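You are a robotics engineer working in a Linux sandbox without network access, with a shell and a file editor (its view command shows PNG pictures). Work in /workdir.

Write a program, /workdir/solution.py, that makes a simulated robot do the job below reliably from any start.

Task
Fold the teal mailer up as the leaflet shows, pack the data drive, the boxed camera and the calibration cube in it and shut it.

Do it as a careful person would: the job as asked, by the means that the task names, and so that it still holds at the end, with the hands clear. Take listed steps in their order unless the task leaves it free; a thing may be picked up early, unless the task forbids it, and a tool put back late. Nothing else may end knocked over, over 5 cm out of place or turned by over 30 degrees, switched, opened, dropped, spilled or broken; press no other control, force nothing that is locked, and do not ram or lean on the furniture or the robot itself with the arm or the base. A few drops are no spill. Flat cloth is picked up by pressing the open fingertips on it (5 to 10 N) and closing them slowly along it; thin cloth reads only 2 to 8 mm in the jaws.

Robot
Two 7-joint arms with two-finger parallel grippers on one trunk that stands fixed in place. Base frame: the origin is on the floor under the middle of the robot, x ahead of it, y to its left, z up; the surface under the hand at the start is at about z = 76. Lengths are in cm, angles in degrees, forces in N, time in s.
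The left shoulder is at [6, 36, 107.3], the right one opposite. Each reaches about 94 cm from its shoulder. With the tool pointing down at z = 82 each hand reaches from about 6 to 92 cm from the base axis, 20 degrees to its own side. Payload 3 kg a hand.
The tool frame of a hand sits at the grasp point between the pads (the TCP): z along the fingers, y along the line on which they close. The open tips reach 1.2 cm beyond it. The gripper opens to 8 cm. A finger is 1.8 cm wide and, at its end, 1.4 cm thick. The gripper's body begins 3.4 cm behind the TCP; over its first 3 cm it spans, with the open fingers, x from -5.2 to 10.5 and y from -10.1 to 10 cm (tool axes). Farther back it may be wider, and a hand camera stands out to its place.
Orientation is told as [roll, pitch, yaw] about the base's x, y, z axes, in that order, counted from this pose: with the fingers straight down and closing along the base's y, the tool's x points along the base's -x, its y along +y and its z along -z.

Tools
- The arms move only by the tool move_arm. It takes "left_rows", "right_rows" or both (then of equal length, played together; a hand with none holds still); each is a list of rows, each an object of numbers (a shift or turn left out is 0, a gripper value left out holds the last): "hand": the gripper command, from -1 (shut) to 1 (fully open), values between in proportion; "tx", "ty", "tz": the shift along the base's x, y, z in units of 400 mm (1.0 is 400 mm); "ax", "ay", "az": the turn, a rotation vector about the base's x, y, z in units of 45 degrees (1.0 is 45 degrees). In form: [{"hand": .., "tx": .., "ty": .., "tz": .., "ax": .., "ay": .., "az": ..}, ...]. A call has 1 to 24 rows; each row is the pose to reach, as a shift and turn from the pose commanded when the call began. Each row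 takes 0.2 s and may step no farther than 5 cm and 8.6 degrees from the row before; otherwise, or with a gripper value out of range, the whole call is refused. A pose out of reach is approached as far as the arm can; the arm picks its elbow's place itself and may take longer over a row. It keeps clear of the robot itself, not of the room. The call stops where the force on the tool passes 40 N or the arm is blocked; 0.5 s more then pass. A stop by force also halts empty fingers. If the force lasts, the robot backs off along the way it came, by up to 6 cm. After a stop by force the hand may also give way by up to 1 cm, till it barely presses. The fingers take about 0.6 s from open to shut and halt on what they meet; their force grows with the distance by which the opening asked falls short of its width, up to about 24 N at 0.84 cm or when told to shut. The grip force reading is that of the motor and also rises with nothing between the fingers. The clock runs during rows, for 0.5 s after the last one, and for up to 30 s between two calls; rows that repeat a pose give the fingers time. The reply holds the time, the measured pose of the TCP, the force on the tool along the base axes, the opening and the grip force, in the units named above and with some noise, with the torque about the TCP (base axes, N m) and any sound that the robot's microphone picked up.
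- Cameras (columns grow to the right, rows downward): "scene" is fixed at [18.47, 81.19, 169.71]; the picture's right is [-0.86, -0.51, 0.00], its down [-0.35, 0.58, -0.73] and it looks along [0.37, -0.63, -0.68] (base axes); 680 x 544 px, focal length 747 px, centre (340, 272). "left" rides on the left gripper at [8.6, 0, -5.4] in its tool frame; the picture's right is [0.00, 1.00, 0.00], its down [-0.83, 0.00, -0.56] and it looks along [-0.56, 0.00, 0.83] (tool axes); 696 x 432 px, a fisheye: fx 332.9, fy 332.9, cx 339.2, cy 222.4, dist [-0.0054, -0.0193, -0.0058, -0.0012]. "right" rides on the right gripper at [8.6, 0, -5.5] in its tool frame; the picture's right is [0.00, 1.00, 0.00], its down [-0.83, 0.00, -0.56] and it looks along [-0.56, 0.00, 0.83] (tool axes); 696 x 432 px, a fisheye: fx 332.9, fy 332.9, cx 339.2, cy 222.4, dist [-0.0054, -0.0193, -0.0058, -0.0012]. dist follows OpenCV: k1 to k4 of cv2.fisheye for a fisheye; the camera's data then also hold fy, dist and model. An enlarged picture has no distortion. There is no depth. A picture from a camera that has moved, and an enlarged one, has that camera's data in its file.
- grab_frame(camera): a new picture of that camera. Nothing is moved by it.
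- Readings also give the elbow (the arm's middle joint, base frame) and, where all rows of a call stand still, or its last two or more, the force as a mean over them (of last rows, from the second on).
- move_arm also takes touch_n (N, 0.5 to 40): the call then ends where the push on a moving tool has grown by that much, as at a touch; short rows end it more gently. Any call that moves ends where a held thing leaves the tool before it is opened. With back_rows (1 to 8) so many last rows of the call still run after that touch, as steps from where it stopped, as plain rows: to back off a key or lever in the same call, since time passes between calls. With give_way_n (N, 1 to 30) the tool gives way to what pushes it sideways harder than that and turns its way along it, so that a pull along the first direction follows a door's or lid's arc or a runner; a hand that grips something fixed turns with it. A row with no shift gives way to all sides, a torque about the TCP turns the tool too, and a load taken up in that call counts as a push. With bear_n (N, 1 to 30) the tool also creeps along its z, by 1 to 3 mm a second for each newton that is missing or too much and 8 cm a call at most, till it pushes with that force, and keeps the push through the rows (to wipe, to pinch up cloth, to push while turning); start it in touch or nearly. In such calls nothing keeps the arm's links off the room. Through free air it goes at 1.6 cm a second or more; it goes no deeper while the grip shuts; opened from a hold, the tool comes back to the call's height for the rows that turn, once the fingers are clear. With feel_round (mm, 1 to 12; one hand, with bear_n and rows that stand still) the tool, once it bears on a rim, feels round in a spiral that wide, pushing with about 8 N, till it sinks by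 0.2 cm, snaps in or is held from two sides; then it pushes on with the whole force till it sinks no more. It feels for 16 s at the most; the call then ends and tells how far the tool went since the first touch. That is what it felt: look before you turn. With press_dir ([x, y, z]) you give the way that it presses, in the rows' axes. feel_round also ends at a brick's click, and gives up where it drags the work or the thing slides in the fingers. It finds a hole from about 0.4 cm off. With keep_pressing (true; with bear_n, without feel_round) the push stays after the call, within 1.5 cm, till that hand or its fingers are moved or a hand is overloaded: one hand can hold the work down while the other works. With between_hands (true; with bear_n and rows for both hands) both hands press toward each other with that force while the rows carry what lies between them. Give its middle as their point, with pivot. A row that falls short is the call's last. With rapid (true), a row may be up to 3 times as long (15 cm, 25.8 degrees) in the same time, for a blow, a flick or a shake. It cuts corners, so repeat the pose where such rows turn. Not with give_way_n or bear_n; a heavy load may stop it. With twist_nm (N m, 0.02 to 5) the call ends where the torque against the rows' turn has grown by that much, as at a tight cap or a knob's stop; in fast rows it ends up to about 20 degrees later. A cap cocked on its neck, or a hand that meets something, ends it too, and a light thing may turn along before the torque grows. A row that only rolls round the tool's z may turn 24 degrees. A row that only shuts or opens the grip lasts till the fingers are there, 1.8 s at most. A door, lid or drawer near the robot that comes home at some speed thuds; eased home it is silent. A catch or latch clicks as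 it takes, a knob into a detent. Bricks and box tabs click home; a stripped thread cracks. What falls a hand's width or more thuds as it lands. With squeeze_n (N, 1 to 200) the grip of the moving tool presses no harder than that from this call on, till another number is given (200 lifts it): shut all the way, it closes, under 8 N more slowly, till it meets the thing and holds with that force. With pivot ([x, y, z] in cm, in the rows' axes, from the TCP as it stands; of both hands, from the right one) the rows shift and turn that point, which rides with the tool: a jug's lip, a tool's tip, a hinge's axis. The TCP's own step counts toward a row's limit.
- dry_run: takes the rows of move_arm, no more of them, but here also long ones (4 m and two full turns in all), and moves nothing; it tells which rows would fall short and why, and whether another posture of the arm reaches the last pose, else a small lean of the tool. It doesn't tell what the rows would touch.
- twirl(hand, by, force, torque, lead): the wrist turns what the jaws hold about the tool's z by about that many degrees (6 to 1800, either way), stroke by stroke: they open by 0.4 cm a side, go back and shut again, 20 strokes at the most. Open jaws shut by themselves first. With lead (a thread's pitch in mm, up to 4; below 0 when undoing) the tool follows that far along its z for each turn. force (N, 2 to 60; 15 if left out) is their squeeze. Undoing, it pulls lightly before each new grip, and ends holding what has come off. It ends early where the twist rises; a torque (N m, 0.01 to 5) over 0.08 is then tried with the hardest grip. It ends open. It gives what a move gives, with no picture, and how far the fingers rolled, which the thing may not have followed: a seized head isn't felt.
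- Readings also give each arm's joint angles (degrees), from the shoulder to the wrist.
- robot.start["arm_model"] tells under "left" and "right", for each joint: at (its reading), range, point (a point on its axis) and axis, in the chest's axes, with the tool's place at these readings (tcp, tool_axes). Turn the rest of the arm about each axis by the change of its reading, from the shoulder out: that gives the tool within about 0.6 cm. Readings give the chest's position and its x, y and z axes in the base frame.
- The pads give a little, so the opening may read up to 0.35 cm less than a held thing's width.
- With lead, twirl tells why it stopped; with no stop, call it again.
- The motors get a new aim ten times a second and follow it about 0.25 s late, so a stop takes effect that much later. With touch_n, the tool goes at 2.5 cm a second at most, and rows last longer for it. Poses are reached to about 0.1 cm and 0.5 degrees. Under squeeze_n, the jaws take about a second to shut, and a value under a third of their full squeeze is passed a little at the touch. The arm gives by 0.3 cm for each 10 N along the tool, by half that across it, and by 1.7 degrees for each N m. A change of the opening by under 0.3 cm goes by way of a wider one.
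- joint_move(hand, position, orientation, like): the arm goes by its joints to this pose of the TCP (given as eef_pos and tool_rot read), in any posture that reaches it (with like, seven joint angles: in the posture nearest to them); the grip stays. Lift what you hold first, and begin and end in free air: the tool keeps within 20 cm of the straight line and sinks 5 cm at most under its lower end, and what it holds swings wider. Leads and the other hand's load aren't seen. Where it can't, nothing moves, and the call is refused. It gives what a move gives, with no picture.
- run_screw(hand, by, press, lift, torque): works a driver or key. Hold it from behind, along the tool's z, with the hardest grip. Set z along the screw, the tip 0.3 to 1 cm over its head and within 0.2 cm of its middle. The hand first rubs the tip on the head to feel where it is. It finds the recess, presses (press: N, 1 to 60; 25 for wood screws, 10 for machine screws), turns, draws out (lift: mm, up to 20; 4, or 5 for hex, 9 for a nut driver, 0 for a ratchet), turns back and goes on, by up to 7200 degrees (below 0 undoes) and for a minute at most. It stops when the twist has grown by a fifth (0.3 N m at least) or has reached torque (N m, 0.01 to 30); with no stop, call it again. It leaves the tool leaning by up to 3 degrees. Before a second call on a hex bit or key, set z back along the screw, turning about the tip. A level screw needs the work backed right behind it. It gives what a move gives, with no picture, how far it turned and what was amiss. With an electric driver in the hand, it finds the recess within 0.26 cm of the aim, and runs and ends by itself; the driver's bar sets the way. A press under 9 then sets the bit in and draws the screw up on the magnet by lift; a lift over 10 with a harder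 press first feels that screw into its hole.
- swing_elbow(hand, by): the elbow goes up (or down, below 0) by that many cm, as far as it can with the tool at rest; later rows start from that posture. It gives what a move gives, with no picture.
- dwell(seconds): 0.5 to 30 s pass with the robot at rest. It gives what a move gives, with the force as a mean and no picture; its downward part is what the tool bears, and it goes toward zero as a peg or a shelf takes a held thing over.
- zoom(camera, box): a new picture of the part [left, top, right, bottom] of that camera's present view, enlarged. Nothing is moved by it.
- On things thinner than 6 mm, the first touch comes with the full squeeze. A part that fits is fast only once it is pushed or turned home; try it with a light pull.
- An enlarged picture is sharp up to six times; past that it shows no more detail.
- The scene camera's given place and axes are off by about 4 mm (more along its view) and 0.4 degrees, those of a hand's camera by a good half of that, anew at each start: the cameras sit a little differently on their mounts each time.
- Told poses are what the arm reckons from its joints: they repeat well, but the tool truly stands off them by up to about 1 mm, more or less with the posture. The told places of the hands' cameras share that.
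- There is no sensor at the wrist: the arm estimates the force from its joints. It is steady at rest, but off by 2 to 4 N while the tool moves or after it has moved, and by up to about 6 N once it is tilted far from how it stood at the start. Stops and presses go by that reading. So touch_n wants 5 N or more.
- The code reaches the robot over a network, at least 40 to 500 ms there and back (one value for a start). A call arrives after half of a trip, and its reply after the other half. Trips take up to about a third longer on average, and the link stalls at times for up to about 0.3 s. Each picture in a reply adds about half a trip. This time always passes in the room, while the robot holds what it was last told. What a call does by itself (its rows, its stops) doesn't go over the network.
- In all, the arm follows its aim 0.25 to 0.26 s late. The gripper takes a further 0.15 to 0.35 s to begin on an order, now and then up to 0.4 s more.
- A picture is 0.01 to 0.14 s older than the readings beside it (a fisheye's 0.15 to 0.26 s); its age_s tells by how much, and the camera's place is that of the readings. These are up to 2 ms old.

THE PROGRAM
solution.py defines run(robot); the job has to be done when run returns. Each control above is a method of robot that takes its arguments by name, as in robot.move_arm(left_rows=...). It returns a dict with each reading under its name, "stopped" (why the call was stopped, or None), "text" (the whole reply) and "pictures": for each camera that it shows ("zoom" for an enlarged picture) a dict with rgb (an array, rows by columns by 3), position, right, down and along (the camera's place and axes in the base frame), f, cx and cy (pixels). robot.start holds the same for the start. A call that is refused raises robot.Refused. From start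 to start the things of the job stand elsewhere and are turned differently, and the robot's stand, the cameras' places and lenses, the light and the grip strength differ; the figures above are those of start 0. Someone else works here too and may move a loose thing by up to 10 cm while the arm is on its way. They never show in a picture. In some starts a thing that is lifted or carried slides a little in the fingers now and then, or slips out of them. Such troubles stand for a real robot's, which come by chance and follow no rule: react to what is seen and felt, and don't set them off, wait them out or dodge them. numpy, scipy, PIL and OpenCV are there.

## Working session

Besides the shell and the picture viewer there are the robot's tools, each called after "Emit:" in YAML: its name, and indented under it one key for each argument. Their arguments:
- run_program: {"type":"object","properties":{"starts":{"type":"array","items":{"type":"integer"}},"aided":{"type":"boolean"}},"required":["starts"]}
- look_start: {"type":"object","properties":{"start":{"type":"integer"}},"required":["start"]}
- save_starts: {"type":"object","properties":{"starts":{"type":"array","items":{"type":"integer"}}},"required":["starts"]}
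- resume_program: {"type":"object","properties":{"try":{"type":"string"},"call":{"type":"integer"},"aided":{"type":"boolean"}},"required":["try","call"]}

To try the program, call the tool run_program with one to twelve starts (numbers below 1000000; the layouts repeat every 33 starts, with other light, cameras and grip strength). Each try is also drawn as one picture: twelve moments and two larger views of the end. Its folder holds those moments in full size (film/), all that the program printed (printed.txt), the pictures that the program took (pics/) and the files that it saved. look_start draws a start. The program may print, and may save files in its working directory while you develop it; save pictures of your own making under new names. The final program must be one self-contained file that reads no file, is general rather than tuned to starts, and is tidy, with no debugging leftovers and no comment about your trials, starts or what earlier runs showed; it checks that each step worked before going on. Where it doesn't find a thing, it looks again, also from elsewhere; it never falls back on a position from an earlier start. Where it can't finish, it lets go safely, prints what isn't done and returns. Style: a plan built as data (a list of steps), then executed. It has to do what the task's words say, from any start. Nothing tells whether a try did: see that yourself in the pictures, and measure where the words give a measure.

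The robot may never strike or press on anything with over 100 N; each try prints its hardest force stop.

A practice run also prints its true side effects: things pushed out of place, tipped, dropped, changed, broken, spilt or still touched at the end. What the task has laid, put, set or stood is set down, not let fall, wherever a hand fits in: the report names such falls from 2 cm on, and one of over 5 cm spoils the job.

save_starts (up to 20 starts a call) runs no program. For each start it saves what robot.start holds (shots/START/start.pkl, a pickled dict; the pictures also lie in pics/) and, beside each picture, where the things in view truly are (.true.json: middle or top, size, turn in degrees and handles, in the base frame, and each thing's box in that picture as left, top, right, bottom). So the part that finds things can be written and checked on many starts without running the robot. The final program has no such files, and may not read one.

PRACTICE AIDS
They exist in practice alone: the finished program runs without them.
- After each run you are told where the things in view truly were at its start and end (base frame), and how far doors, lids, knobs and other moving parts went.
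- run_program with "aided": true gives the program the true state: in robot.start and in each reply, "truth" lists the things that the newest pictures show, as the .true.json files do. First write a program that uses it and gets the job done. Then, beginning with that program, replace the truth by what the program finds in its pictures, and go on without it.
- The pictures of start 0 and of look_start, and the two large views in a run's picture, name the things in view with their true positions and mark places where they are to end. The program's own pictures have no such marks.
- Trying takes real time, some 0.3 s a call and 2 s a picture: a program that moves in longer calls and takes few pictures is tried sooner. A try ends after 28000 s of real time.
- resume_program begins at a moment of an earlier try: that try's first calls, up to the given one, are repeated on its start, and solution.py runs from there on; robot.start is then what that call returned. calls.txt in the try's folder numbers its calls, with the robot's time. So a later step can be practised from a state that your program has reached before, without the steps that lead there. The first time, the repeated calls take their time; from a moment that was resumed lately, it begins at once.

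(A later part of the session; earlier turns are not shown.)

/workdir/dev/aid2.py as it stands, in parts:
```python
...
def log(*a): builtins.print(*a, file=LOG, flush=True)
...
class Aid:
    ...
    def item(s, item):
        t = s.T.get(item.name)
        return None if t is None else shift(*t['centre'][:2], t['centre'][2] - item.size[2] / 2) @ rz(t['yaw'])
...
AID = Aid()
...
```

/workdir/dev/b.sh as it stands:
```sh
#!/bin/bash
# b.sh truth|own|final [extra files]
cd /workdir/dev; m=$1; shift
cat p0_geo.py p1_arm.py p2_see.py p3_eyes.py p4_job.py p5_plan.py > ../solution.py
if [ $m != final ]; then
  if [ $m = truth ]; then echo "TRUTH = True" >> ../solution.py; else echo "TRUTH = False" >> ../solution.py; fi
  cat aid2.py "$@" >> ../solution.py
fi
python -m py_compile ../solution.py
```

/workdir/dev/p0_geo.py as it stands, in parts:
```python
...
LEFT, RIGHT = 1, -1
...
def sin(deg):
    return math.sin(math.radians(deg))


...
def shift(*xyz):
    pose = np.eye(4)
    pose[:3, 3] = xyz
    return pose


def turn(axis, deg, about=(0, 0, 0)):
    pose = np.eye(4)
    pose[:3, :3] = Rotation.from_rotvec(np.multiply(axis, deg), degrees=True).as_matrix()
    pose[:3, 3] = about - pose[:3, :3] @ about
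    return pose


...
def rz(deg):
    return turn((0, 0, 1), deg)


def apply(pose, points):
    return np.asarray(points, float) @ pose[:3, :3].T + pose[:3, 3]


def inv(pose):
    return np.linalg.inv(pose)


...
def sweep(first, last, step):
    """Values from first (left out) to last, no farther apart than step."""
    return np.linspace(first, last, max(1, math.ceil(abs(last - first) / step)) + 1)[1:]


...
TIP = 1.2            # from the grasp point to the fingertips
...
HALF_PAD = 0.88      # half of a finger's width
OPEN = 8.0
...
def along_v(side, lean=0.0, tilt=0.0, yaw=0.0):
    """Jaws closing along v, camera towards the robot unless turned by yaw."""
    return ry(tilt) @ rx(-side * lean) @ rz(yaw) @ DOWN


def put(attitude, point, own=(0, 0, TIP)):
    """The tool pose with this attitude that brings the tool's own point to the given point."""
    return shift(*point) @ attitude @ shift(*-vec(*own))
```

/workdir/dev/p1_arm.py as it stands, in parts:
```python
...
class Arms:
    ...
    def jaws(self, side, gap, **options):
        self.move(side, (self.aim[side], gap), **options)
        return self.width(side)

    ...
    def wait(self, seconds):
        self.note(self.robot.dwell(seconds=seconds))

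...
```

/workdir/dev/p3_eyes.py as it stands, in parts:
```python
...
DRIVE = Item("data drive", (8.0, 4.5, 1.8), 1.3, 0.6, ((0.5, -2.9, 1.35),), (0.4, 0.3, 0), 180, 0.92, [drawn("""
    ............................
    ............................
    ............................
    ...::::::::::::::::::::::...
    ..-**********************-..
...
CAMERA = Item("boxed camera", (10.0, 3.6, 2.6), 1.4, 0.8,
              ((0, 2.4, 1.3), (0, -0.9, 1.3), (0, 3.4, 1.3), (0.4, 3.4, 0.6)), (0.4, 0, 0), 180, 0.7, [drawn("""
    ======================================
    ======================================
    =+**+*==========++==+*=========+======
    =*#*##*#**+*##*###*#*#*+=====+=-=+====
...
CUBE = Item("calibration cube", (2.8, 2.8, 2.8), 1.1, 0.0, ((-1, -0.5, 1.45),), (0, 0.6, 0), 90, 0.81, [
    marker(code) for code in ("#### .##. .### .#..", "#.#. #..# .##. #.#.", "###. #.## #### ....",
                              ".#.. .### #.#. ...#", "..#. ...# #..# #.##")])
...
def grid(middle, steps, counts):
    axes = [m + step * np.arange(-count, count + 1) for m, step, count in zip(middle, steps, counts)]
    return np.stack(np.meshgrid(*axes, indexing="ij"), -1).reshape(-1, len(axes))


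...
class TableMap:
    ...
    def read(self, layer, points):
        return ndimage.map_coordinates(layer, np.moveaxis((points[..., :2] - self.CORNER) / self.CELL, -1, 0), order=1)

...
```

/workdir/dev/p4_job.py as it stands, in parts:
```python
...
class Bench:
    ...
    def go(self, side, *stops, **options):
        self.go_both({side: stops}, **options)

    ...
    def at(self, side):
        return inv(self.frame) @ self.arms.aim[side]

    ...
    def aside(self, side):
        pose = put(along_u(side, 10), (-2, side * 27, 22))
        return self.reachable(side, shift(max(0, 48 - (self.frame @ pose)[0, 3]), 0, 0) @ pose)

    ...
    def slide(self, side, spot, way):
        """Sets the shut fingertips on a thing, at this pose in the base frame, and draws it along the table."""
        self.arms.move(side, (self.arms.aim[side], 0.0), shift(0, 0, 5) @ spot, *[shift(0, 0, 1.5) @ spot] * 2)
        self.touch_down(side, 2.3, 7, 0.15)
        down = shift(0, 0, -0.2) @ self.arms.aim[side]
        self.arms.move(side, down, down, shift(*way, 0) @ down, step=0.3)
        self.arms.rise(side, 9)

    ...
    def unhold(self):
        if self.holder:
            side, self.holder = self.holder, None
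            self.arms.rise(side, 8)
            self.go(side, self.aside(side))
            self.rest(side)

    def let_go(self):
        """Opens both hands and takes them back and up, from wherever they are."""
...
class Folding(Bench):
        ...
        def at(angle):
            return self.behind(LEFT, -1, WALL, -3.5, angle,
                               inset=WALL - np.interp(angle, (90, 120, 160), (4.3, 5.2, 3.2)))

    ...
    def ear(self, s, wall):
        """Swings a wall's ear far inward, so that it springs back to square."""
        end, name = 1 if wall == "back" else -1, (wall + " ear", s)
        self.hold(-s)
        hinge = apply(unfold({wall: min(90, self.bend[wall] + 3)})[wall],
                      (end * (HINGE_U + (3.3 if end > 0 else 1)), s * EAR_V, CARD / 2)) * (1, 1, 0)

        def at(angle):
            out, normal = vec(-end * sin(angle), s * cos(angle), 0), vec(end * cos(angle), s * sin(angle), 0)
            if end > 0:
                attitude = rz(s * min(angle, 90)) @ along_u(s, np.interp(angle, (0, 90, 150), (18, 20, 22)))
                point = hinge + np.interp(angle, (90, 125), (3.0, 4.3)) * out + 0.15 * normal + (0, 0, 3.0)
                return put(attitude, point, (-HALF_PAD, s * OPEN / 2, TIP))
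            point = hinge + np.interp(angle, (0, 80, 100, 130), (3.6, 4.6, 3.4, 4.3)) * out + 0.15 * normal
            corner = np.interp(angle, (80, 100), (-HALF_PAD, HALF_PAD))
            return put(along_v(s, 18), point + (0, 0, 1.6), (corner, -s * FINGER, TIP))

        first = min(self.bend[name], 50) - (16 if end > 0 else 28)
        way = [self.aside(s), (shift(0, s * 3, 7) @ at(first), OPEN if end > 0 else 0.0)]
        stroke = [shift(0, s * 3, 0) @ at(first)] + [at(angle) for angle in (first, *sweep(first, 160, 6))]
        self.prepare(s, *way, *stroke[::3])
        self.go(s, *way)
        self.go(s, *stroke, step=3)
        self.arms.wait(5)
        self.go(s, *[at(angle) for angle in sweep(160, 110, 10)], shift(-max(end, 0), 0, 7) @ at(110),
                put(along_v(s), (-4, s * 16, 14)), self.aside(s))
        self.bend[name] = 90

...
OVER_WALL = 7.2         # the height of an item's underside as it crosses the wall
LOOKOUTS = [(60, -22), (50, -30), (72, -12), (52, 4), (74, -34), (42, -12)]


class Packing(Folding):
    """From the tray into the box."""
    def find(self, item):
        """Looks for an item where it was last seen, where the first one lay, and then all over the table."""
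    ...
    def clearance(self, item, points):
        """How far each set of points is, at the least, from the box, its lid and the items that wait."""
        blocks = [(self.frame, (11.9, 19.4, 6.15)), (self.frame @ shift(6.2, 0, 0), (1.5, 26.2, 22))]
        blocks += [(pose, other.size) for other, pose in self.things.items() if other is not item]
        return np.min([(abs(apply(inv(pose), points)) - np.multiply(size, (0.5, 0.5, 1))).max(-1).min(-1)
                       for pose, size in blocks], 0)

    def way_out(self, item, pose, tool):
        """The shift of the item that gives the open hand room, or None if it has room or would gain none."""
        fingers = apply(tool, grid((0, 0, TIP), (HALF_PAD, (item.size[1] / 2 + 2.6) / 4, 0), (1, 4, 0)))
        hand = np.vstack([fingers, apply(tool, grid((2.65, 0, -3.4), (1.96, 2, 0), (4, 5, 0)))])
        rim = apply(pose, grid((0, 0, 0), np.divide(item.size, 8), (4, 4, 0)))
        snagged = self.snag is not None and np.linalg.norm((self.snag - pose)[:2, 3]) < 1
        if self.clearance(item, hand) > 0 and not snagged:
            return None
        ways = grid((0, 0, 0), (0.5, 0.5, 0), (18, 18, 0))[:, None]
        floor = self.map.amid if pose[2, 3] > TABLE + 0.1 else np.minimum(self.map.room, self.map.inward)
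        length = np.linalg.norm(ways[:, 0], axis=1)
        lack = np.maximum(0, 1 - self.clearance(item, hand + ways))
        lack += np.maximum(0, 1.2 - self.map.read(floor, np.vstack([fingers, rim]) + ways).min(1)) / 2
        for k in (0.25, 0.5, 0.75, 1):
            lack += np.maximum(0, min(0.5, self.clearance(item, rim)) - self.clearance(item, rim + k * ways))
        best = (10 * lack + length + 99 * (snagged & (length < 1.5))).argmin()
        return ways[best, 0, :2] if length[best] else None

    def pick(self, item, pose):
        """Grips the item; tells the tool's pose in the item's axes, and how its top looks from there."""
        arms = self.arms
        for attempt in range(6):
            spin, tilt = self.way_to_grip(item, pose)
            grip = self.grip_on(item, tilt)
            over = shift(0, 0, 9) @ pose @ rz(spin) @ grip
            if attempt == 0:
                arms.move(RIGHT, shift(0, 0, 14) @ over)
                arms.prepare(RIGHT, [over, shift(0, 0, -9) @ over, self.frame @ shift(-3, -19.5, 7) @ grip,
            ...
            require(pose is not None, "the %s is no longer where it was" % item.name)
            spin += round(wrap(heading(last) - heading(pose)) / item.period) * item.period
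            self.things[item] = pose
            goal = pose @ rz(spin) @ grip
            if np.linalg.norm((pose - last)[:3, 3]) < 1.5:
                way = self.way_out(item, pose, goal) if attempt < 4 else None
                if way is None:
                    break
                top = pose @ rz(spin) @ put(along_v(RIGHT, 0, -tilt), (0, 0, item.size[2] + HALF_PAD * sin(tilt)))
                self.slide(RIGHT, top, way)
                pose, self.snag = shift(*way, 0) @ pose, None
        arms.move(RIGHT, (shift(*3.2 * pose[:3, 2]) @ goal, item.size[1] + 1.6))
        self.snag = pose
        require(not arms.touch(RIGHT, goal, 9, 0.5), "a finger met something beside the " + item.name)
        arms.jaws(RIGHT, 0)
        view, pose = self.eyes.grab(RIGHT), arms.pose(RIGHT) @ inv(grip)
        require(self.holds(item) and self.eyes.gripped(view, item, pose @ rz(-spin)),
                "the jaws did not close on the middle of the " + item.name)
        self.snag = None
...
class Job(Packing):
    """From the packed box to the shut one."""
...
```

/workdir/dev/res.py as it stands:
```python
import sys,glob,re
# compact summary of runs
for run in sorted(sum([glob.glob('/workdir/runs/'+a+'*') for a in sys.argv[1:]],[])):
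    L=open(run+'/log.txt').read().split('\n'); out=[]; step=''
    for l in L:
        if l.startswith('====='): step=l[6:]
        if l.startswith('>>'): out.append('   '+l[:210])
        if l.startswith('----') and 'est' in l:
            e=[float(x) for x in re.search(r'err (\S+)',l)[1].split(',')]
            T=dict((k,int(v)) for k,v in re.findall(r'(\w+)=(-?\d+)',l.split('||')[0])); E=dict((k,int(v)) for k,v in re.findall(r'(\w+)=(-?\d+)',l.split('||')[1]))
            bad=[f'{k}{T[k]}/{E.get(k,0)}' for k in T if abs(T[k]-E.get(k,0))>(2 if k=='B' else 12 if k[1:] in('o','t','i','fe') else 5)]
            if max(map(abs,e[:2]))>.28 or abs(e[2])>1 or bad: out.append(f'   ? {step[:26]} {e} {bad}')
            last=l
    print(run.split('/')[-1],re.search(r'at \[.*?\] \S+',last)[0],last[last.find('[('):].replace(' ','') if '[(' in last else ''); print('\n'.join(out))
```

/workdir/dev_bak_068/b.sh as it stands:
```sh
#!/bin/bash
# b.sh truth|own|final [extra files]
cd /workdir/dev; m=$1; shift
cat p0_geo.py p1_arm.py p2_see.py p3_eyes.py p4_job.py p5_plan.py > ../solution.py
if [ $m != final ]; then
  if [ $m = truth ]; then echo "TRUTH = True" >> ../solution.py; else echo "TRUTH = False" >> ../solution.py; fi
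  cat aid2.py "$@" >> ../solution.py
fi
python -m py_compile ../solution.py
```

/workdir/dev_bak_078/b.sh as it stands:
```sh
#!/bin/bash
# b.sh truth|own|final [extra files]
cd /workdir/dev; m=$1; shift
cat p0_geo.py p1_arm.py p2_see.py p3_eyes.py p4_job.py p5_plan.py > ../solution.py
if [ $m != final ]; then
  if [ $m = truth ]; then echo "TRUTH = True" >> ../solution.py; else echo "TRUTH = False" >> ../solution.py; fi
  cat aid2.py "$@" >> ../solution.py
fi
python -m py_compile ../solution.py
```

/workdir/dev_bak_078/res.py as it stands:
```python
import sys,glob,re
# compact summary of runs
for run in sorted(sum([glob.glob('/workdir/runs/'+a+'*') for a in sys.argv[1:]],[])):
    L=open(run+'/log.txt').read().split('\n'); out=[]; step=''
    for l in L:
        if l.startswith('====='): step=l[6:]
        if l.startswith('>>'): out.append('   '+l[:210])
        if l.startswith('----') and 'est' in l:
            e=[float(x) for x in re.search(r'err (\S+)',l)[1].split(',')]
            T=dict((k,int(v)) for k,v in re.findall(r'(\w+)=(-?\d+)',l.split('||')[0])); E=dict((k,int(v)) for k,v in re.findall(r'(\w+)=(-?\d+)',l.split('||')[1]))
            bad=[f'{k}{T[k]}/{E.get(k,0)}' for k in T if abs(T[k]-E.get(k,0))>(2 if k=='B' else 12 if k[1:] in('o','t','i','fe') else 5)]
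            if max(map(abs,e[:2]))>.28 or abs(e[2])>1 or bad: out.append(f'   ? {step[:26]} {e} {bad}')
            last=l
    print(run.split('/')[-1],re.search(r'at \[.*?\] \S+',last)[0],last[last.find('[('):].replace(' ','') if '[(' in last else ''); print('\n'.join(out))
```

```bash
cd /workdir/dev; ls x_*; cat mkres.py; for f in x_*.py; do echo "--- $f"; head -30 $f | cut -c1-170; done | head -120; grep -n "^def grid" -A8 p*.py; grep -n "^DRIVE\|^CAMERA\|^CUBE\|^ITEMS" -A2 p*.py | cut -c1-160
```

```text
x_drag.py
x_res.py
x_rim.py
x_slide.py
x_stage.py
x_stop.py
import sys,pickle,zlib,base64
S=pickle.load(open(sys.argv[1]+'/states.pkl','rb')); k=[k for k in S if sys.argv[2] in k][0]; R=S[k]
open('/tmp/res.py','w').write('import zlib, base64\nRESUME = pickle.loads(zlib.decompress(base64.b64decode(%r)))\n'%base64.b64encode(zlib.compress(pickle.dumps(R),9)).decode())
print(k,'call',R['aid'][3])
--- x_drag.py
def real_run(robot):
    j = Job(robot); A = j.arms; AID.job = j
    def tr(n): t = AID.T[n]; return t['centre'], t['yaw'], t.get('tilt')
    if robot.start['time'] > 100:
        j.frame = lying(51, 23, 0)
        A.move(RIGHT, *[(j.vantage(RIGHT, vec(56, -2, TABLE), DOWN, 30), OPEN)] * 2); j.eyes.grab(RIGHT)
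        for it, way, f in ((DRIVE, (2.5, -1), 6), (DRIVE, (-1, -2), 10), (CAMERA, (-1, -1.5), 8), (CUBE, (0, -3), 6)):
            P = AID.item(it); top = put(rz(60) @ DOWN, apply(P, (0, 0, it.size[2])))
            A.move(RIGHT, (shift(0, 0, 8) @ top, 0.0), (shift(0, 0, 8) @ top, 0.0), shift(0, 0, 0.8) @ top); a = tr(it.name)
            A.touch(RIGHT, shift(0, 0, -1) @ top, 6)
            A.play({RIGHT: [A.aim[RIGHT]] * 3 + [shift(*way, 0) @ A.aim[RIGHT]]}, step=0.4, bear_n=f, press_dir=[0, 0, -1]); F = A.force(RIGHT)
            A.rise(RIGHT, 10); j.eyes.grab(RIGHT)
            builtins.print(it.name, way, a, tr(it.name), F, tr('post tray'))
    else:
        A.move_both({side: [(put(DOWN, (44, 14 + side * 19, 108), (0, 0, 0)), OPEN)] * 3 for side in NAME}); j.eyes.grab(LEFT); j.eyes.grab()
        j.frame = AID.frame
        for goal, f in ((lying(60, 27, 20), 10), (lying(55, 22, 0), 20)):
            spot = put(along_v(LEFT, 0), (4, 0, CARD + 0.8)); F0 = j.frame
            j.go(LEFT, shift(0, 0, 12) @ spot, spot); j.touch_down(LEFT, 2)
            at = j.at(LEFT); A.play({LEFT: [A.aim[LEFT]] * 3 + [goal @ at]}, step=0.7, swing=2, bear_n=f, press_dir=[0, 0, -1]); F = A.force(LEFT)
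            A.rise(LEFT, 20); j.eyes.grab(LEFT); j.eyes.grab(); j.frame = AID.frame
            builtins.print(F0[:2, 3], heading(F0), goal[:2, 3], heading(goal), '->', AID.frame[:2, 3], heading(AID.frame), F, AID.angles())
--- x_res.py
real_pack = Packing.pack
FIRST = [1]
def first(self, item):
    if FIRST:
        FIRST.pop(); self.arms.wait(0.5); self.resting = set()
        self.arms.aim = {s: self.arms.pose(s) for s in NAME}; self.arms.gap = {s: OPEN for s in NAME}
        self.look(); self.fallen.add(item); self.things[item] = self.frame @ shift(-2, -17, 0)
    return real_pack(self, item)
Packing.pack = first
def stop(self, *a): raise ValueError('end of test')
Job.wing = stop
--- x_rim.py
TRIES = 16
LEFT_TO_DO = {DRIVE: [0.7, -0.7], CAMERA: [0.6, -0.6, 1.0, -1.0], CUBE: []}
real_pack = Packing.pack
def staged(self, item):
    if not LEFT_TO_DO[item]: return real_pack(self, item)
    self.unhold(); self.go(LEFT, self.aside(LEFT))
    pose = self.find(item)
    grip, face = self.pick(item, pose)
    self.go(RIGHT, shift(0, 0, 3.9) @ self.at(RIGHT), step=2)
    t = [t for k, t in AID.T.items() if 'tray' in k][0]; tray = lying(*t['centre'][:2], t['yaw'])
    off = LEFT_TO_DO[item].pop(0); now = self.arms.aim[RIGHT] @ inv(grip)
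    hx, hy = t['size'][0] / 2 - 0.2, t['size'][1] / 2 - 0.2
    cands = [tray @ shift(s * (hx + off), 0, 1.9) @ rz(k) for s in (1, -1) for k in (90, 270)] + [tray @ shift(0, s * (hy + off), 1.9) @ rz(k) for s in (1, -1) for k in (
    goal = min(cands, key=lambda p: abs(wrap(heading(p) - heading(now))) / 5 + np.linalg.norm((p - self.frame)[:2, 3]))
    self.arms.move(RIGHT, shift(0, 0, 2.3) @ goal @ grip, goal @ grip, step=2); self.arms.jaws(RIGHT, item.size[1] + 2.5); self.arms.wait(1)
    self.things[item] = self.arms.pose(RIGHT); self.fallen.add(item)
    t = AID.T[item.name]; log('>> STAGED', item.name, off, apply(inv(self.frame), t['centre']), 'tilt', t.get('tilt'))
    self.let_go()
Packing.pack = staged
def stop(self, *a): raise ValueError('end of test')
Job.wing = stop
--- x_slide.py
def real_run(robot):
    j = Job(robot); A = j.arms; AID.job = j
    A.move_both({side: [(put(DOWN, (44, 14 + side * 19, 108), (0, 0, 0)), OPEN)] * 3 for side in NAME})
    j.frame = AID.frame
    for name, gap, force, d, kw in (('plain open', 8, 7, (-1, -2.5, 0), dict(step=0.3)), ('plain shut', 0, 7, (-1, -2.5, 0), dict(step=0.3)),
                                    ('plain turn', 8, 7, (0, 0, -10), dict(step=0.3, swing=1.2)), ('bear open', 8, 6, (-1, -2.5, 0), dict(step=0.3, bear_n=7, press_dir=[0
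        F0 = j.frame = AID.frame; goal = shift(*d[:2], 0) @ F0 @ rz(d[2])
        spot = put(along_v(LEFT, 0), (4, 0, CARD + 0.8))
        j.go(LEFT, (shift(0, 0, 6) @ spot, gap), spot, spot); j.touch_down(LEFT, 2, force, 0.15)
        at = j.at(LEFT); out = [A.force(LEFT).round().tolist()]
        if 'bear' not in name: at = shift(0, 0, -0.2) @ at; j.go(LEFT, at, at, at); out.append(A.force(LEFT).round().tolist())
        for k in (0.33, 0.66, 1):
            g = shift(*np.multiply(d[:2], k), 0) @ F0 @ rz(d[2] * k)
            ok = A.play({LEFT: [g @ at]}, **kw); out.append((ok, A.force(LEFT).round().tolist(), (AID.frame - F0)[:2, 3].round(1).tolist()))
            if not ok: break
        A.rise(LEFT, 14); j.eyes.grab(LEFT)
        builtins.print(name, d, '->', (AID.frame - F0)[:2, 3], round(heading(AID.frame) - heading(F0), 1), out)
--- x_stage.py
TRIES = 16
LEFT_TO_DO = {it: 4 for it in ITEMS}
real_pack = Packing.pack
RNG = None
def staged(self, item):
    global RNG
    if RNG is None: RNG = np.random.default_rng(int(self.frame[0, 3] * 1000)); self.home = {it: AID.item(it) for it in ITEMS}
    if not LEFT_TO_DO[item]: return real_pack(self, item)
    self.unhold(); self.go(LEFT, self.aside(LEFT))
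    pose = self.find(item)
    grip, face = self.pick(item, pose)
    self.go(RIGHT, shift(0, 0, 3.9) @ self.at(RIGHT), step=2)
    home = inv(self.frame) @ self.home[item]
    home = min((home @ rz(k) for k in range(0, 360, item.period)), key=lambda p: abs(wrap(heading(self.frame @ p) - 10)))
    lifted = shift(0, 0, 3.9) @ home @ grip
    way = [shift(0, min(0, -25.5 - lifted[1, 3]), 0) @ lifted] + [shift(u, v, 4.3) @ grip for u, v in ((1, -25.5), (-3, -19.5), (-3, -15))]
    rows = Arms.track(lifted, 0, way, 1, 8); k = int(len(rows) * RNG.random() ** 1.7)
    goal = shift(*RNG.uniform(-1, 1, 2), 0.5) @ rows[k][0] @ ry(RNG.uniform(-10, 10)) @ rx(RNG.uniform(-8, 8))
    self.go(RIGHT, goal, step=3); self.arms.jaws(RIGHT, item.size[1] + 1.5); self.arms.wait(1)
    LEFT_TO_DO[item] -= 1; self.things[item] = self.arms.pose(RIGHT); self.fallen.add(item)
    t = AID.T[item.name]; log('>> STAGED', item.name, k, len(rows), apply(inv(self.frame), t['centre']), 'tilt', t.get('tilt'))
    self.let_go()
Packing.pack = staged
def stop(self, *a): raise ValueError('end of test')
Job.wing = stop
--- x_stop.py
def stop(self, *a): raise ValueError('end of test')
Packing.pack = stop
p3_eyes.py:153:def grid(middle, steps, counts):
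p3_eyes.py-154-    axes = [m + step * np.arange(-count, count + 1) for m, step, count in zip(middle, steps, counts)]
p3_eyes.py-155-    return np.stack(np.meshgrid(*axes, indexing="ij"), -1).reshape(-1, len(axes))
p3_eyes.py-156-
p3_eyes.py-157-
p3_eyes.py-158-class Eyes:
p3_eyes.py-159-    """Finds things by fitting their models to the pictures."""
p3_eyes.py-160-
p3_eyes.py-161-    def __init__(self, robot, arms):
p3_eyes.py:83:DRIVE = Item("data drive", (8.0, 4.5, 1.8), 1.3, 0.6, ((0.5, -2.9, 1.35),), (0.4, 0.3, 0), 180, 0.92, [drawn("""
p3_eyes.py-84-    ............................
p3_eyes.py-85-    ............................
--
p3_eyes.py:98:CAMERA = Item("boxed camera", (10.0, 3.6, 2.6), 1.4, 0.8,
p3_eyes.py-99-              ((0, 2.4, 1.3), (0, -0.9, 1.3), (0, 3.4, 1.3), (0.4, 3.4, 0.6)), (0.4, 0, 0), 180, 0.7, [drawn("""
p3_eyes.py-100-    ======================================
--
p3_eyes.py:113:CUBE = Item("calibration cube", (2.8, 2.8, 2.8), 1.1, 0.0, ((-1, -0.5, 1.45),), (0, 0.6, 0), 90, 0.81, [
p3_eyes.py-114-    marker(code) for code in ("#### .##. .### .#..", "#.#. #..# .##. #.#.", "###. #.## #### ....",
p3_eyes.py-115-                              ".#.. .### #.#. ...#", "..#. ...# #..# #.##")])
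p3_eyes.py:116:ITEMS = DRIVE, CAMERA, CUBE
p3_eyes.py-117-
p3_eyes.py-118-
```

```bash
cd /workdir/dev; mkdir -p ../dev_bak_087 && cp p?_*.py ../dev_bak_087/; python - <<'E'
s=open('p4_job.py').read()
def rep(a,b):
    global s
    assert s.count(a)==1,a
    s=s.replace(a,b)
rep("""        way = [self.aside(s), (shift(0, s * 3, 7) @ at(first), OPEN if end > 0 else 0.0)]
        stroke = [shift(0, s * 3, 0) @ at(first)] + [at(angle) for angle in (first, *sweep(first, 160, 6))]
""","""        entry = shift(1.4 * max(end, 0), s * 3, 0) @ at(first)      # wide of the ear's end
        way = [self.aside(s), (shift(0, 0, 7) @ entry, OPEN if end > 0 else 0.0)]
        stroke = [entry] + [at(angle) for angle in (first, *sweep(first, 160, 6))]
""")
rep("""LOOKOUTS = [(60, -22), (50, -30), (72, -12), (52, 4), (74, -34), (42, -12)]
""","""LOOKOUTS = [(60, -22), (50, -30), (72, -12), (52, 4), (74, -34), (42, -12)]
PALM = grid((2.65, 0, -3.4), (1.96, 2, 0), (4, 5, 0))       # the underside of the gripper's body, in tool axes
""")
rep("""        hand = np.vstack([fingers, apply(tool, grid((2.65, 0, -3.4), (1.96, 2, 0), (4, 5, 0)))])
""","""        hand = np.vstack([fingers, apply(tool, PALM)])
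""")
rep("""    def pick(self, item, pose):
""","""    def fingers_on(self, item, pose, tilt):
        \"\"\"The shut fingertips on the item's top; the tool leans away from the box if it needs the room.\"\"\"
        upright = pose @ put(along_v(RIGHT, 0, -tilt), (0, 0, item.size[2] + HALF_PAD * sin(tilt)))
        axis, tip = np.cross((0, 0, 1), (pose - self.frame)[:3, 3]), apply(upright, (0, 0, TIP))
        spots = [shift(0, 0, HALF_PAD * sin(lean)) @ turn(axis / np.linalg.norm(axis), lean, tip) @ upright
                 for lean in (0, 6, 12)]
        return max(spots, key=lambda spot: min(0.9, self.clearance(item, apply(spot, PALM))))

    def pick(self, item, pose):
""")
rep("""                top = pose @ rz(spin) @ put(along_v(RIGHT, 0, -tilt), (0, 0, item.size[2] + HALF_PAD * sin(tilt)))
                self.slide(RIGHT, top, way)
""","""                self.slide(RIGHT, self.fingers_on(item, pose @ rz(spin), tilt), way)
""")
open('p4_job.py','w').write(s)
E
cat > x_wall.py <<'E'
TRIES = 16
LEFT_TO_DO = {DRIVE: [(-3.5, -14), (-1, -12.9), (1.5, -14.5)], CAMERA: [(-3, -13)], CUBE: [(0, -12.6)]}
real_pack = Packing.pack
def staged(self, item):
    if not LEFT_TO_DO[item]: return real_pack(self, item)
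    self.unhold(); self.go(LEFT, self.aside(LEFT))
    pose = self.find(item)
    grip, face = self.pick(item, pose)
    picked = self.at(RIGHT); lifted = shift(0, 0, 3.9) @ picked
    u, v = LEFT_TO_DO[item].pop(0)
    self.go(RIGHT, lifted, step=2)
    self.go(RIGHT, shift(0, min(0, -21 - picked[1, 3]), 0) @ lifted, shift(-3, -19.5, 4.1) @ grip, shift(u, v, 4.1) @ grip, step=3)
    self.arms.jaws(RIGHT, item.size[1] + 1); self.arms.wait(1)
    self.things[item] = self.arms.pose(RIGHT); self.fallen.add(item)
    t = AID.T[item.name]; log('>> STAGED', item.name, apply(inv(self.frame), t['centre']), 'tilt', t.get('tilt'))
    self.let_go()
Packing.pack = staged
def stop(self, *a): raise ValueError('end of test')
Job.wing = stop
E
./b.sh own x_wall.py
```

```text
(no output)
```

Emit:
run_program:
  starts: [279,283,290]
  aided: true

```text
start 279: the program ran to its end; ended at 1030 s after 452 calls; force stops 0; side effects: none; picture: runs/089_start279/film.png
truly, at the start (base frame, cm): teal mailer middle [48.9, 12.0, 76.1], turned -89.0 degrees; data drive middle [53.2, -29.2, 77.3], turned 45.0 degrees; teal mailer inside top [49.3, 12.0, 76.3], turned -89.0 degrees; boxed camera middle [47.6, -24.2, 77.7], turned 52.0 degrees; calibration cube middle [58.4, -33.8, 77.8], turned 61.0 degrees; teal mailer back wall middle [57.5, 12.2, 76.1], turned to -0.0 degrees (shut 90.0, open 0.0); teal mailer left back ear middle [57.1, 23.7, 76.1], turned to 0.0 degrees (shut 90.0, open 0.0); teal mailer lid middle [65.9, 12.4, 76.1], turned to -0.0 degrees (shut 90.0, open 0.0); teal mailer left lid wing middle [65.7, 22.7, 76.1], turned to 0.0 degrees (shut 90.0, open 0.0); teal mailer left outer wall middle [48.7, 24.3, 76.1], turned to -0.0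 degrees (shut 90.0, open 0.0); post tray middle [53.2, -29.2, 76.6], turned 49.0 degrees; teal mailer right back ear middle [57.6, 0.7, 76.1], turned to 0.0 degrees (shut 90.0, open 0.0); teal mailer left wall top middle [48.6, 27.5, 76.1], turned to 0.0 degrees (shut 90.0, open 0.0); teal mailer right lid wing middle [66.2, 2.1, 76.1], turned to 0.0 degrees (shut 90.0, open 0.0); teal mailer front wall middle [40.4, 11.8, 76.1], turned to 0.0 degrees (shut 90.0, open 0.0); teal mailer right outer wall middle [49.2, -0.2, 76.1], turned to -0.0 degrees (shut 90.0, open 0.0)
truly, at the end (base frame, cm): teal mailer middle [49.4, 7.2, 76.1], turned -90.0 degrees; data drive middle [49.8, 2.0, 77.2], turned 0.0 degrees; teal mailer inside top [49.8, 7.2, 76.3], turned -90.0 degrees; boxed camera middle [49.7, 10.4, 77.6], turned 0.0 degrees; calibration cube middle [48.3, 6.6, 77.7], turned 90.0 degrees; teal mailer tuck flap middle [56.2, 7.2, 95.4], turned to 0.8 degrees (shut 90.0, open 0.0); teal mailer right lid wing middle [55.8, -3.2, 87.5], turned to 0.0 degrees (shut 90.0, open 0.0); teal mailer left lid wing middle [55.8, 17.5, 87.5], turned to 0.6 degrees (shut 90.0, open 0.0); teal mailer lid middle [55.8, 7.2, 87.4], turned to 0.5 degrees (shut 90.0, open 0.0); teal mailer right wall top middle [49.4, -1.9, 82.0], turned to 84.4 degrees (shut 90.0, open 0.0); teal mailer left wall top middle [49.4, 16.2, 82.0], turned to 87.2 degrees (shut 90.0, open 0.0); teal mailer right back ear middle [52.7, -1.8, 79.1], turned to 89.5 degrees (shut 90.0, open 0.0); teal mailer left back ear middle [52.7, 16.2, 79.1], turned to 89.5 degrees (shut 90.0, open 0.0); teal mailer right inner wall middle [49.4, -1.5, 79.2], turned to 94.8 degrees (shut 90.0, open 0.0); teal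 mailer right outer wall middle [49.4, -2.2, 79.1], turned to 89.5 degrees (shut 90.0, open 0.0); teal mailer left inner wall middle [49.4, 15.8, 79.1], turned to 92.1 degrees (shut 90.0, open 0.0)
truly, parts that move: teal mailer back wall turns from 90 (shut) to 0 (open) degrees: -0 at the start, -0 to 148 on the way, 86.1 at the end; teal mailer left back ear turns from 90 (shut) to 0 (open) degrees: 0 at the start, -13.3 to 159.3 on the way, 89.5 at the end; teal mailer lid turns from 90 (shut) to 0 (open) degrees: -0 at the start, -0.4 to 13.6 on the way, 0.5 at the end; teal mailer left lid wing turns from 90 (shut) to 0 (open) degrees: 0 at the start, 0 to 0.7 on the way, 0.6 at the end; teal mailer left outer wall turns from 90 (shut) to 0 (open) degrees: -0 at the start, -0 to 90.6 on the way, 89.5 at the end; teal mailer right back ear turns from 90 (shut) to 0 (open) degrees: 0 at the start, -27.8 to 153.3 on the way, 89.5 at the end; teal mailer left wall top turns from 90 (shut) to 0 (open) degrees: 0 at the start, -0.4 to 88 on the way, 87.2 at the end; teal mailer right lid wing turns from 90 (shut) to 0 (open) degrees: 0 at the start, 0 to 0.5 on the way, 0 at the end
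fold the left wing in: end of test
Not done: fold the left wing in; fold the right wing in; bend the tuck; shut the lid with the tuck inside

start 283: the program ran to its end; ended at 838 s after 448 calls; force stops 0; side effects: none; picture: runs/089_start283/film.png
truly, at the start (base frame, cm): teal mailer middle [51.5, 9.3, 76.1], turned -121.0 degrees; data drive middle [53.1, -32.0, 77.3], turned 22.0 degrees; teal mailer inside top [51.9, 9.1, 76.3], turned -121.0 degrees; boxed camera middle [49.8, -25.3, 77.7], turned 29.0 degrees; calibration cube middle [56.2, -38.3, 77.8], turned 38.0 degrees; teal mailer left back ear middle [64.6, 14.9, 76.1], turned to 0.0 degrees (shut 90.0, open 0.0); teal mailer left lid wing middle [71.5, 9.6, 76.1], turned to 0.0 degrees (shut 90.0, open 0.0); teal mailer left outer wall middle [57.8, 19.9, 76.1], turned to -0.0 degrees (shut 90.0, open 0.0); teal mailer left wall top middle [59.4, 22.7, 76.1], turned to 0.0 degrees (shut 90.0, open 0.0); teal mailer left inner wall middle [61.0, 25.4, 76.1], turned to 0.0 degrees (shut 90.0, open 0.0); post tray middle [53.1, -32.0, 76.6], turned 26.0 degrees; teal mailer back wall middle [58.9, 5.0, 76.1], turned to -0.0 degrees (shut 90.0, open 0.0); teal mailer lid middle [66.1, 0.7, 76.1], turned to -0.0 degrees (shut 90.0, open 0.0); teal mailer left front ear middle [50.1, 23.5, 76.1], turned to -0.0 degrees (shut 90.0, open 0.0); teal mailer tuck flap middle [73.1, -3.4, 76.1], turned to -0.0 degrees (shut 90.0, open 0.0); teal mailer front wall middle [44.2, 13.7, 76.1], turned to 0.0 degrees (shut 90.0, open 0.0)
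truly, at the end (base frame, cm): teal mailer middle [51.4, 8.3, 76.1], turned -92.0 degrees; data drive middle [51.6, 3.2, 77.2], turned -2.0 degrees; teal mailer inside top [51.8, 8.3, 76.3], turned -92.0 degrees; boxed camera middle [51.9, 11.6, 77.6], turned -1.0 degrees; calibration cube middle [50.0, 7.5, 77.7], turned -2.0 degrees; teal mailer tuck flap middle [58.3, 8.1, 95.4], turned to 0.8 degrees (shut 90.0, open 0.0); teal mailer right lid wing middle [57.5, -2.2, 87.5], turned to 0.1 degrees (shut 90.0, open 0.0); teal mailer left lid wing middle [58.1, 18.4, 87.5], turned to 0.8 degrees (shut 90.0, open 0.0); teal mailer lid middle [57.8, 8.1, 87.4], turned to 0.5 degrees (shut 90.0, open 0.0); teal mailer left wall top middle [51.7, 17.3, 82.0], turned to 87.4 degrees (shut 90.0, open 0.0); teal mailer right wall top middle [51.2, -0.7, 82.0], turned to 86.7 degrees (shut 90.0, open 0.0); teal mailer left back ear middle [55.1, 17.2, 79.1], turned to 89.5 degrees (shut 90.0, open 0.0); teal mailer right back ear middle [54.5, -0.8, 79.1], turned to 89.5 degrees (shut 90.0, open 0.0); teal mailer left inner wall middle [51.7, 16.9, 79.1], turned to 91.9 degrees (shut 90.0, open 0.0); teal mailer left outer wall middle [51.7, 17.6, 79.1], turned to 89.5 degrees (shut 90.0, open 0.0); teal mailer right inner wall middle [51.2, -0.4, 79.1], turned to 92.6 degrees (shut 90.0, open 0.0)
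truly, parts that move: teal mailer left back ear turns from 90 (shut) to 0 (open) degrees: 0 at the start, -13.2 to 157.8 on the way, 89.5 at the end; teal mailer left lid wing turns from 90 (shut) to 0 (open) degrees: 0 at the start, 0 to 0.9 on the way, 0.8 at the end; teal mailer left outer wall turns from 90 (shut) to 0 (open) degrees: -0 at the start, -0 to 90.5 on the way, 89.5 at the end; teal mailer left wall top turns from 90 (shut) to 0 (open) degrees: 0 at the start, -0.4 to 88.6 on the way, 87.4 at the end; teal mailer left inner wall turns from 90 (shut) to 0 (open) degrees: 0 at the start, 0 to 109.5 on the way, 91.9 at the end; teal mailer back wall turns from 90 (shut) to 0 (open) degrees: -0 at the start, -0 to 148.1 on the way, 85.9 at the end; teal mailer lid turns from 90 (shut) to 0 (open) degrees: -0 at the start, -0.3 to 13.9 on the way, 0.5 at the end; teal mailer left front ear turns from 90 (shut) to 0 (open) degrees: -0 at the start, -16.8 to 158.9 on the way, 89.5 at the end
fold the left wing in: end of test
Not done: fold the left wing in; fold the right wing in; bend the tuck; shut the lid with the tuck inside

start 290: the program ran to its end; ended at 979 s after 475 calls; force stops 0; side effects: none; picture: runs/089_start290/film.png
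truly, at the start (base frame, cm): teal mailer middle [58.4, 5.3, 76.1], turned -105.0 degrees; data drive middle [64.3, -27.0, 77.3], turned 20.0 degrees; teal mailer inside top [58.8, 5.2, 76.3], turned -105.0 degrees; boxed camera middle [61.3, -20.2, 77.7], turned 27.0 degrees; calibration cube middle [67.1, -33.4, 77.8], turned 36.0 degrees; post tray middle [64.3, -27.0, 76.6], turned 24.0 degrees; teal mailer right inner wall middle [53.4, -12.7, 76.1], turned to 0.0 degrees (shut 90.0, open 0.0); teal mailer left outer wall middle [61.7, 17.1, 76.1], turned to -0.0 degrees (shut 90.0, open 0.0); teal mailer left back ear middle [69.6, 14.1, 76.1], turned to 0.0 degrees (shut 90.0, open 0.0); teal mailer left wall top middle [62.5, 20.2, 76.1], turned to 0.0 degrees (shut 90.0, open 0.0); teal mailer back wall middle [66.7, 3.0, 76.1], turned to -0.0 degrees (shut 90.0, open 0.0); teal mailer left inner wall middle [63.4, 23.3, 76.1], turned to 0.0 degrees (shut 90.0, open 0.0); teal mailer right wall top middle [54.3, -9.7, 76.1], turned to 0.0 degrees (shut 90.0, open 0.0); teal mailer left front ear middle [53.4, 18.6, 76.1], turned to -0.0 degrees (shut 90.0, open 0.0); teal mailer front wall middle [50.2, 7.5, 76.1], turned to 0.0 degrees (shut 90.0, open 0.0); teal mailer left lid wing middle [77.6, 10.7, 76.1], turned to 0.0 degrees (shut 90.0, open 0.0)
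truly, at the end (base frame, cm): teal mailer middle [53.9, 10.1, 76.1], turned -91.0 degrees; data drive middle [54.4, 4.8, 77.2], turned 0.0 degrees; teal mailer inside top [54.3, 10.1, 76.3], turned -91.0 degrees; boxed camera middle [54.1, 13.4, 77.6], turned 0.0 degrees; calibration cube middle [53.0, 9.7, 77.7], turned -1.0 degrees; teal mailer tuck flap middle [60.7, 10.1, 95.4], turned to 0.8 degrees (shut 90.0, open 0.0); teal mailer left lid wing middle [60.3, 20.4, 87.5], turned to 0.7 degrees (shut 90.0, open 0.0); teal mailer right lid wing middle [60.2, -0.2, 87.5], turned to 0.0 degrees (shut 90.0, open 0.0); teal mailer lid middle [60.3, 10.1, 87.4], turned to 0.3 degrees (shut 90.0, open 0.0); teal mailer right wall top middle [53.8, 1.1, 82.0], turned to 81.9 degrees (shut 90.0, open 0.0); teal mailer left wall top middle [53.9, 19.2, 82.0], turned to 87.6 degrees (shut 90.0, open 0.0); teal mailer left back ear middle [57.3, 19.1, 79.1], turned to 89.5 degrees (shut 90.0, open 0.0); teal mailer right back ear middle [57.1, 1.1, 79.1], turned to 89.5 degrees (shut 90.0, open 0.0); teal mailer right inner wall middle [53.8, 1.5, 79.2], turned to 97.3 degrees (shut 90.0, open 0.0); teal mailer left inner wall middle [53.9, 18.8, 79.1], turned to 91.6 degrees (shut 90.0, open 0.0); teal mailer left outer wall middle [53.9, 19.5, 79.1], turned to 89.5 degrees (shut 90.0, open 0.0)
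truly, parts that move: teal mailer right inner wall turns from 90 (shut) to 0 (open) degrees: 0 at the start, -1.3 to 108.3 on the way, 97.3 at the end; teal mailer left outer wall turns from 90 (shut) to 0 (open) degrees: -0 at the start, -0 to 90.6 on the way, 89.5 at the end; teal mailer left back ear turns from 90 (shut) to 0 (open) degrees: 0 at the start, -13.4 to 158.3 on the way, 89.5 at the end; teal mailer left wall top turns from 90 (shut) to 0 (open) degrees: 0 at the start, -0.4 to 88.1 on the way, 87.6 at the end; teal mailer back wall turns from 90 (shut) to 0 (open) degrees: -0 at the start, -0 to 148.2 on the way, 86 at the end; teal mailer left inner wall turns from 90 (shut) to 0 (open) degrees: 0 at the start, 0 to 105.6 on the way, 91.6 at the end; teal mailer right wall top turns from 90 (shut) to 0 (open) degrees: 0 at the start, -1.6 to 82.2 on the way, 81.9 at the end; teal mailer left front ear turns from 90 (shut) to 0 (open) degrees: -0 at the start, -13 to 160.6 on the way, 89.5 at the end
pack the calibration cube: a finger met something beside the calibration cube
fold the left wing in: end of test
Not done: fold the left wing in; fold the right wing in; bend the tuck; shut the lid with the tuck inside
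```

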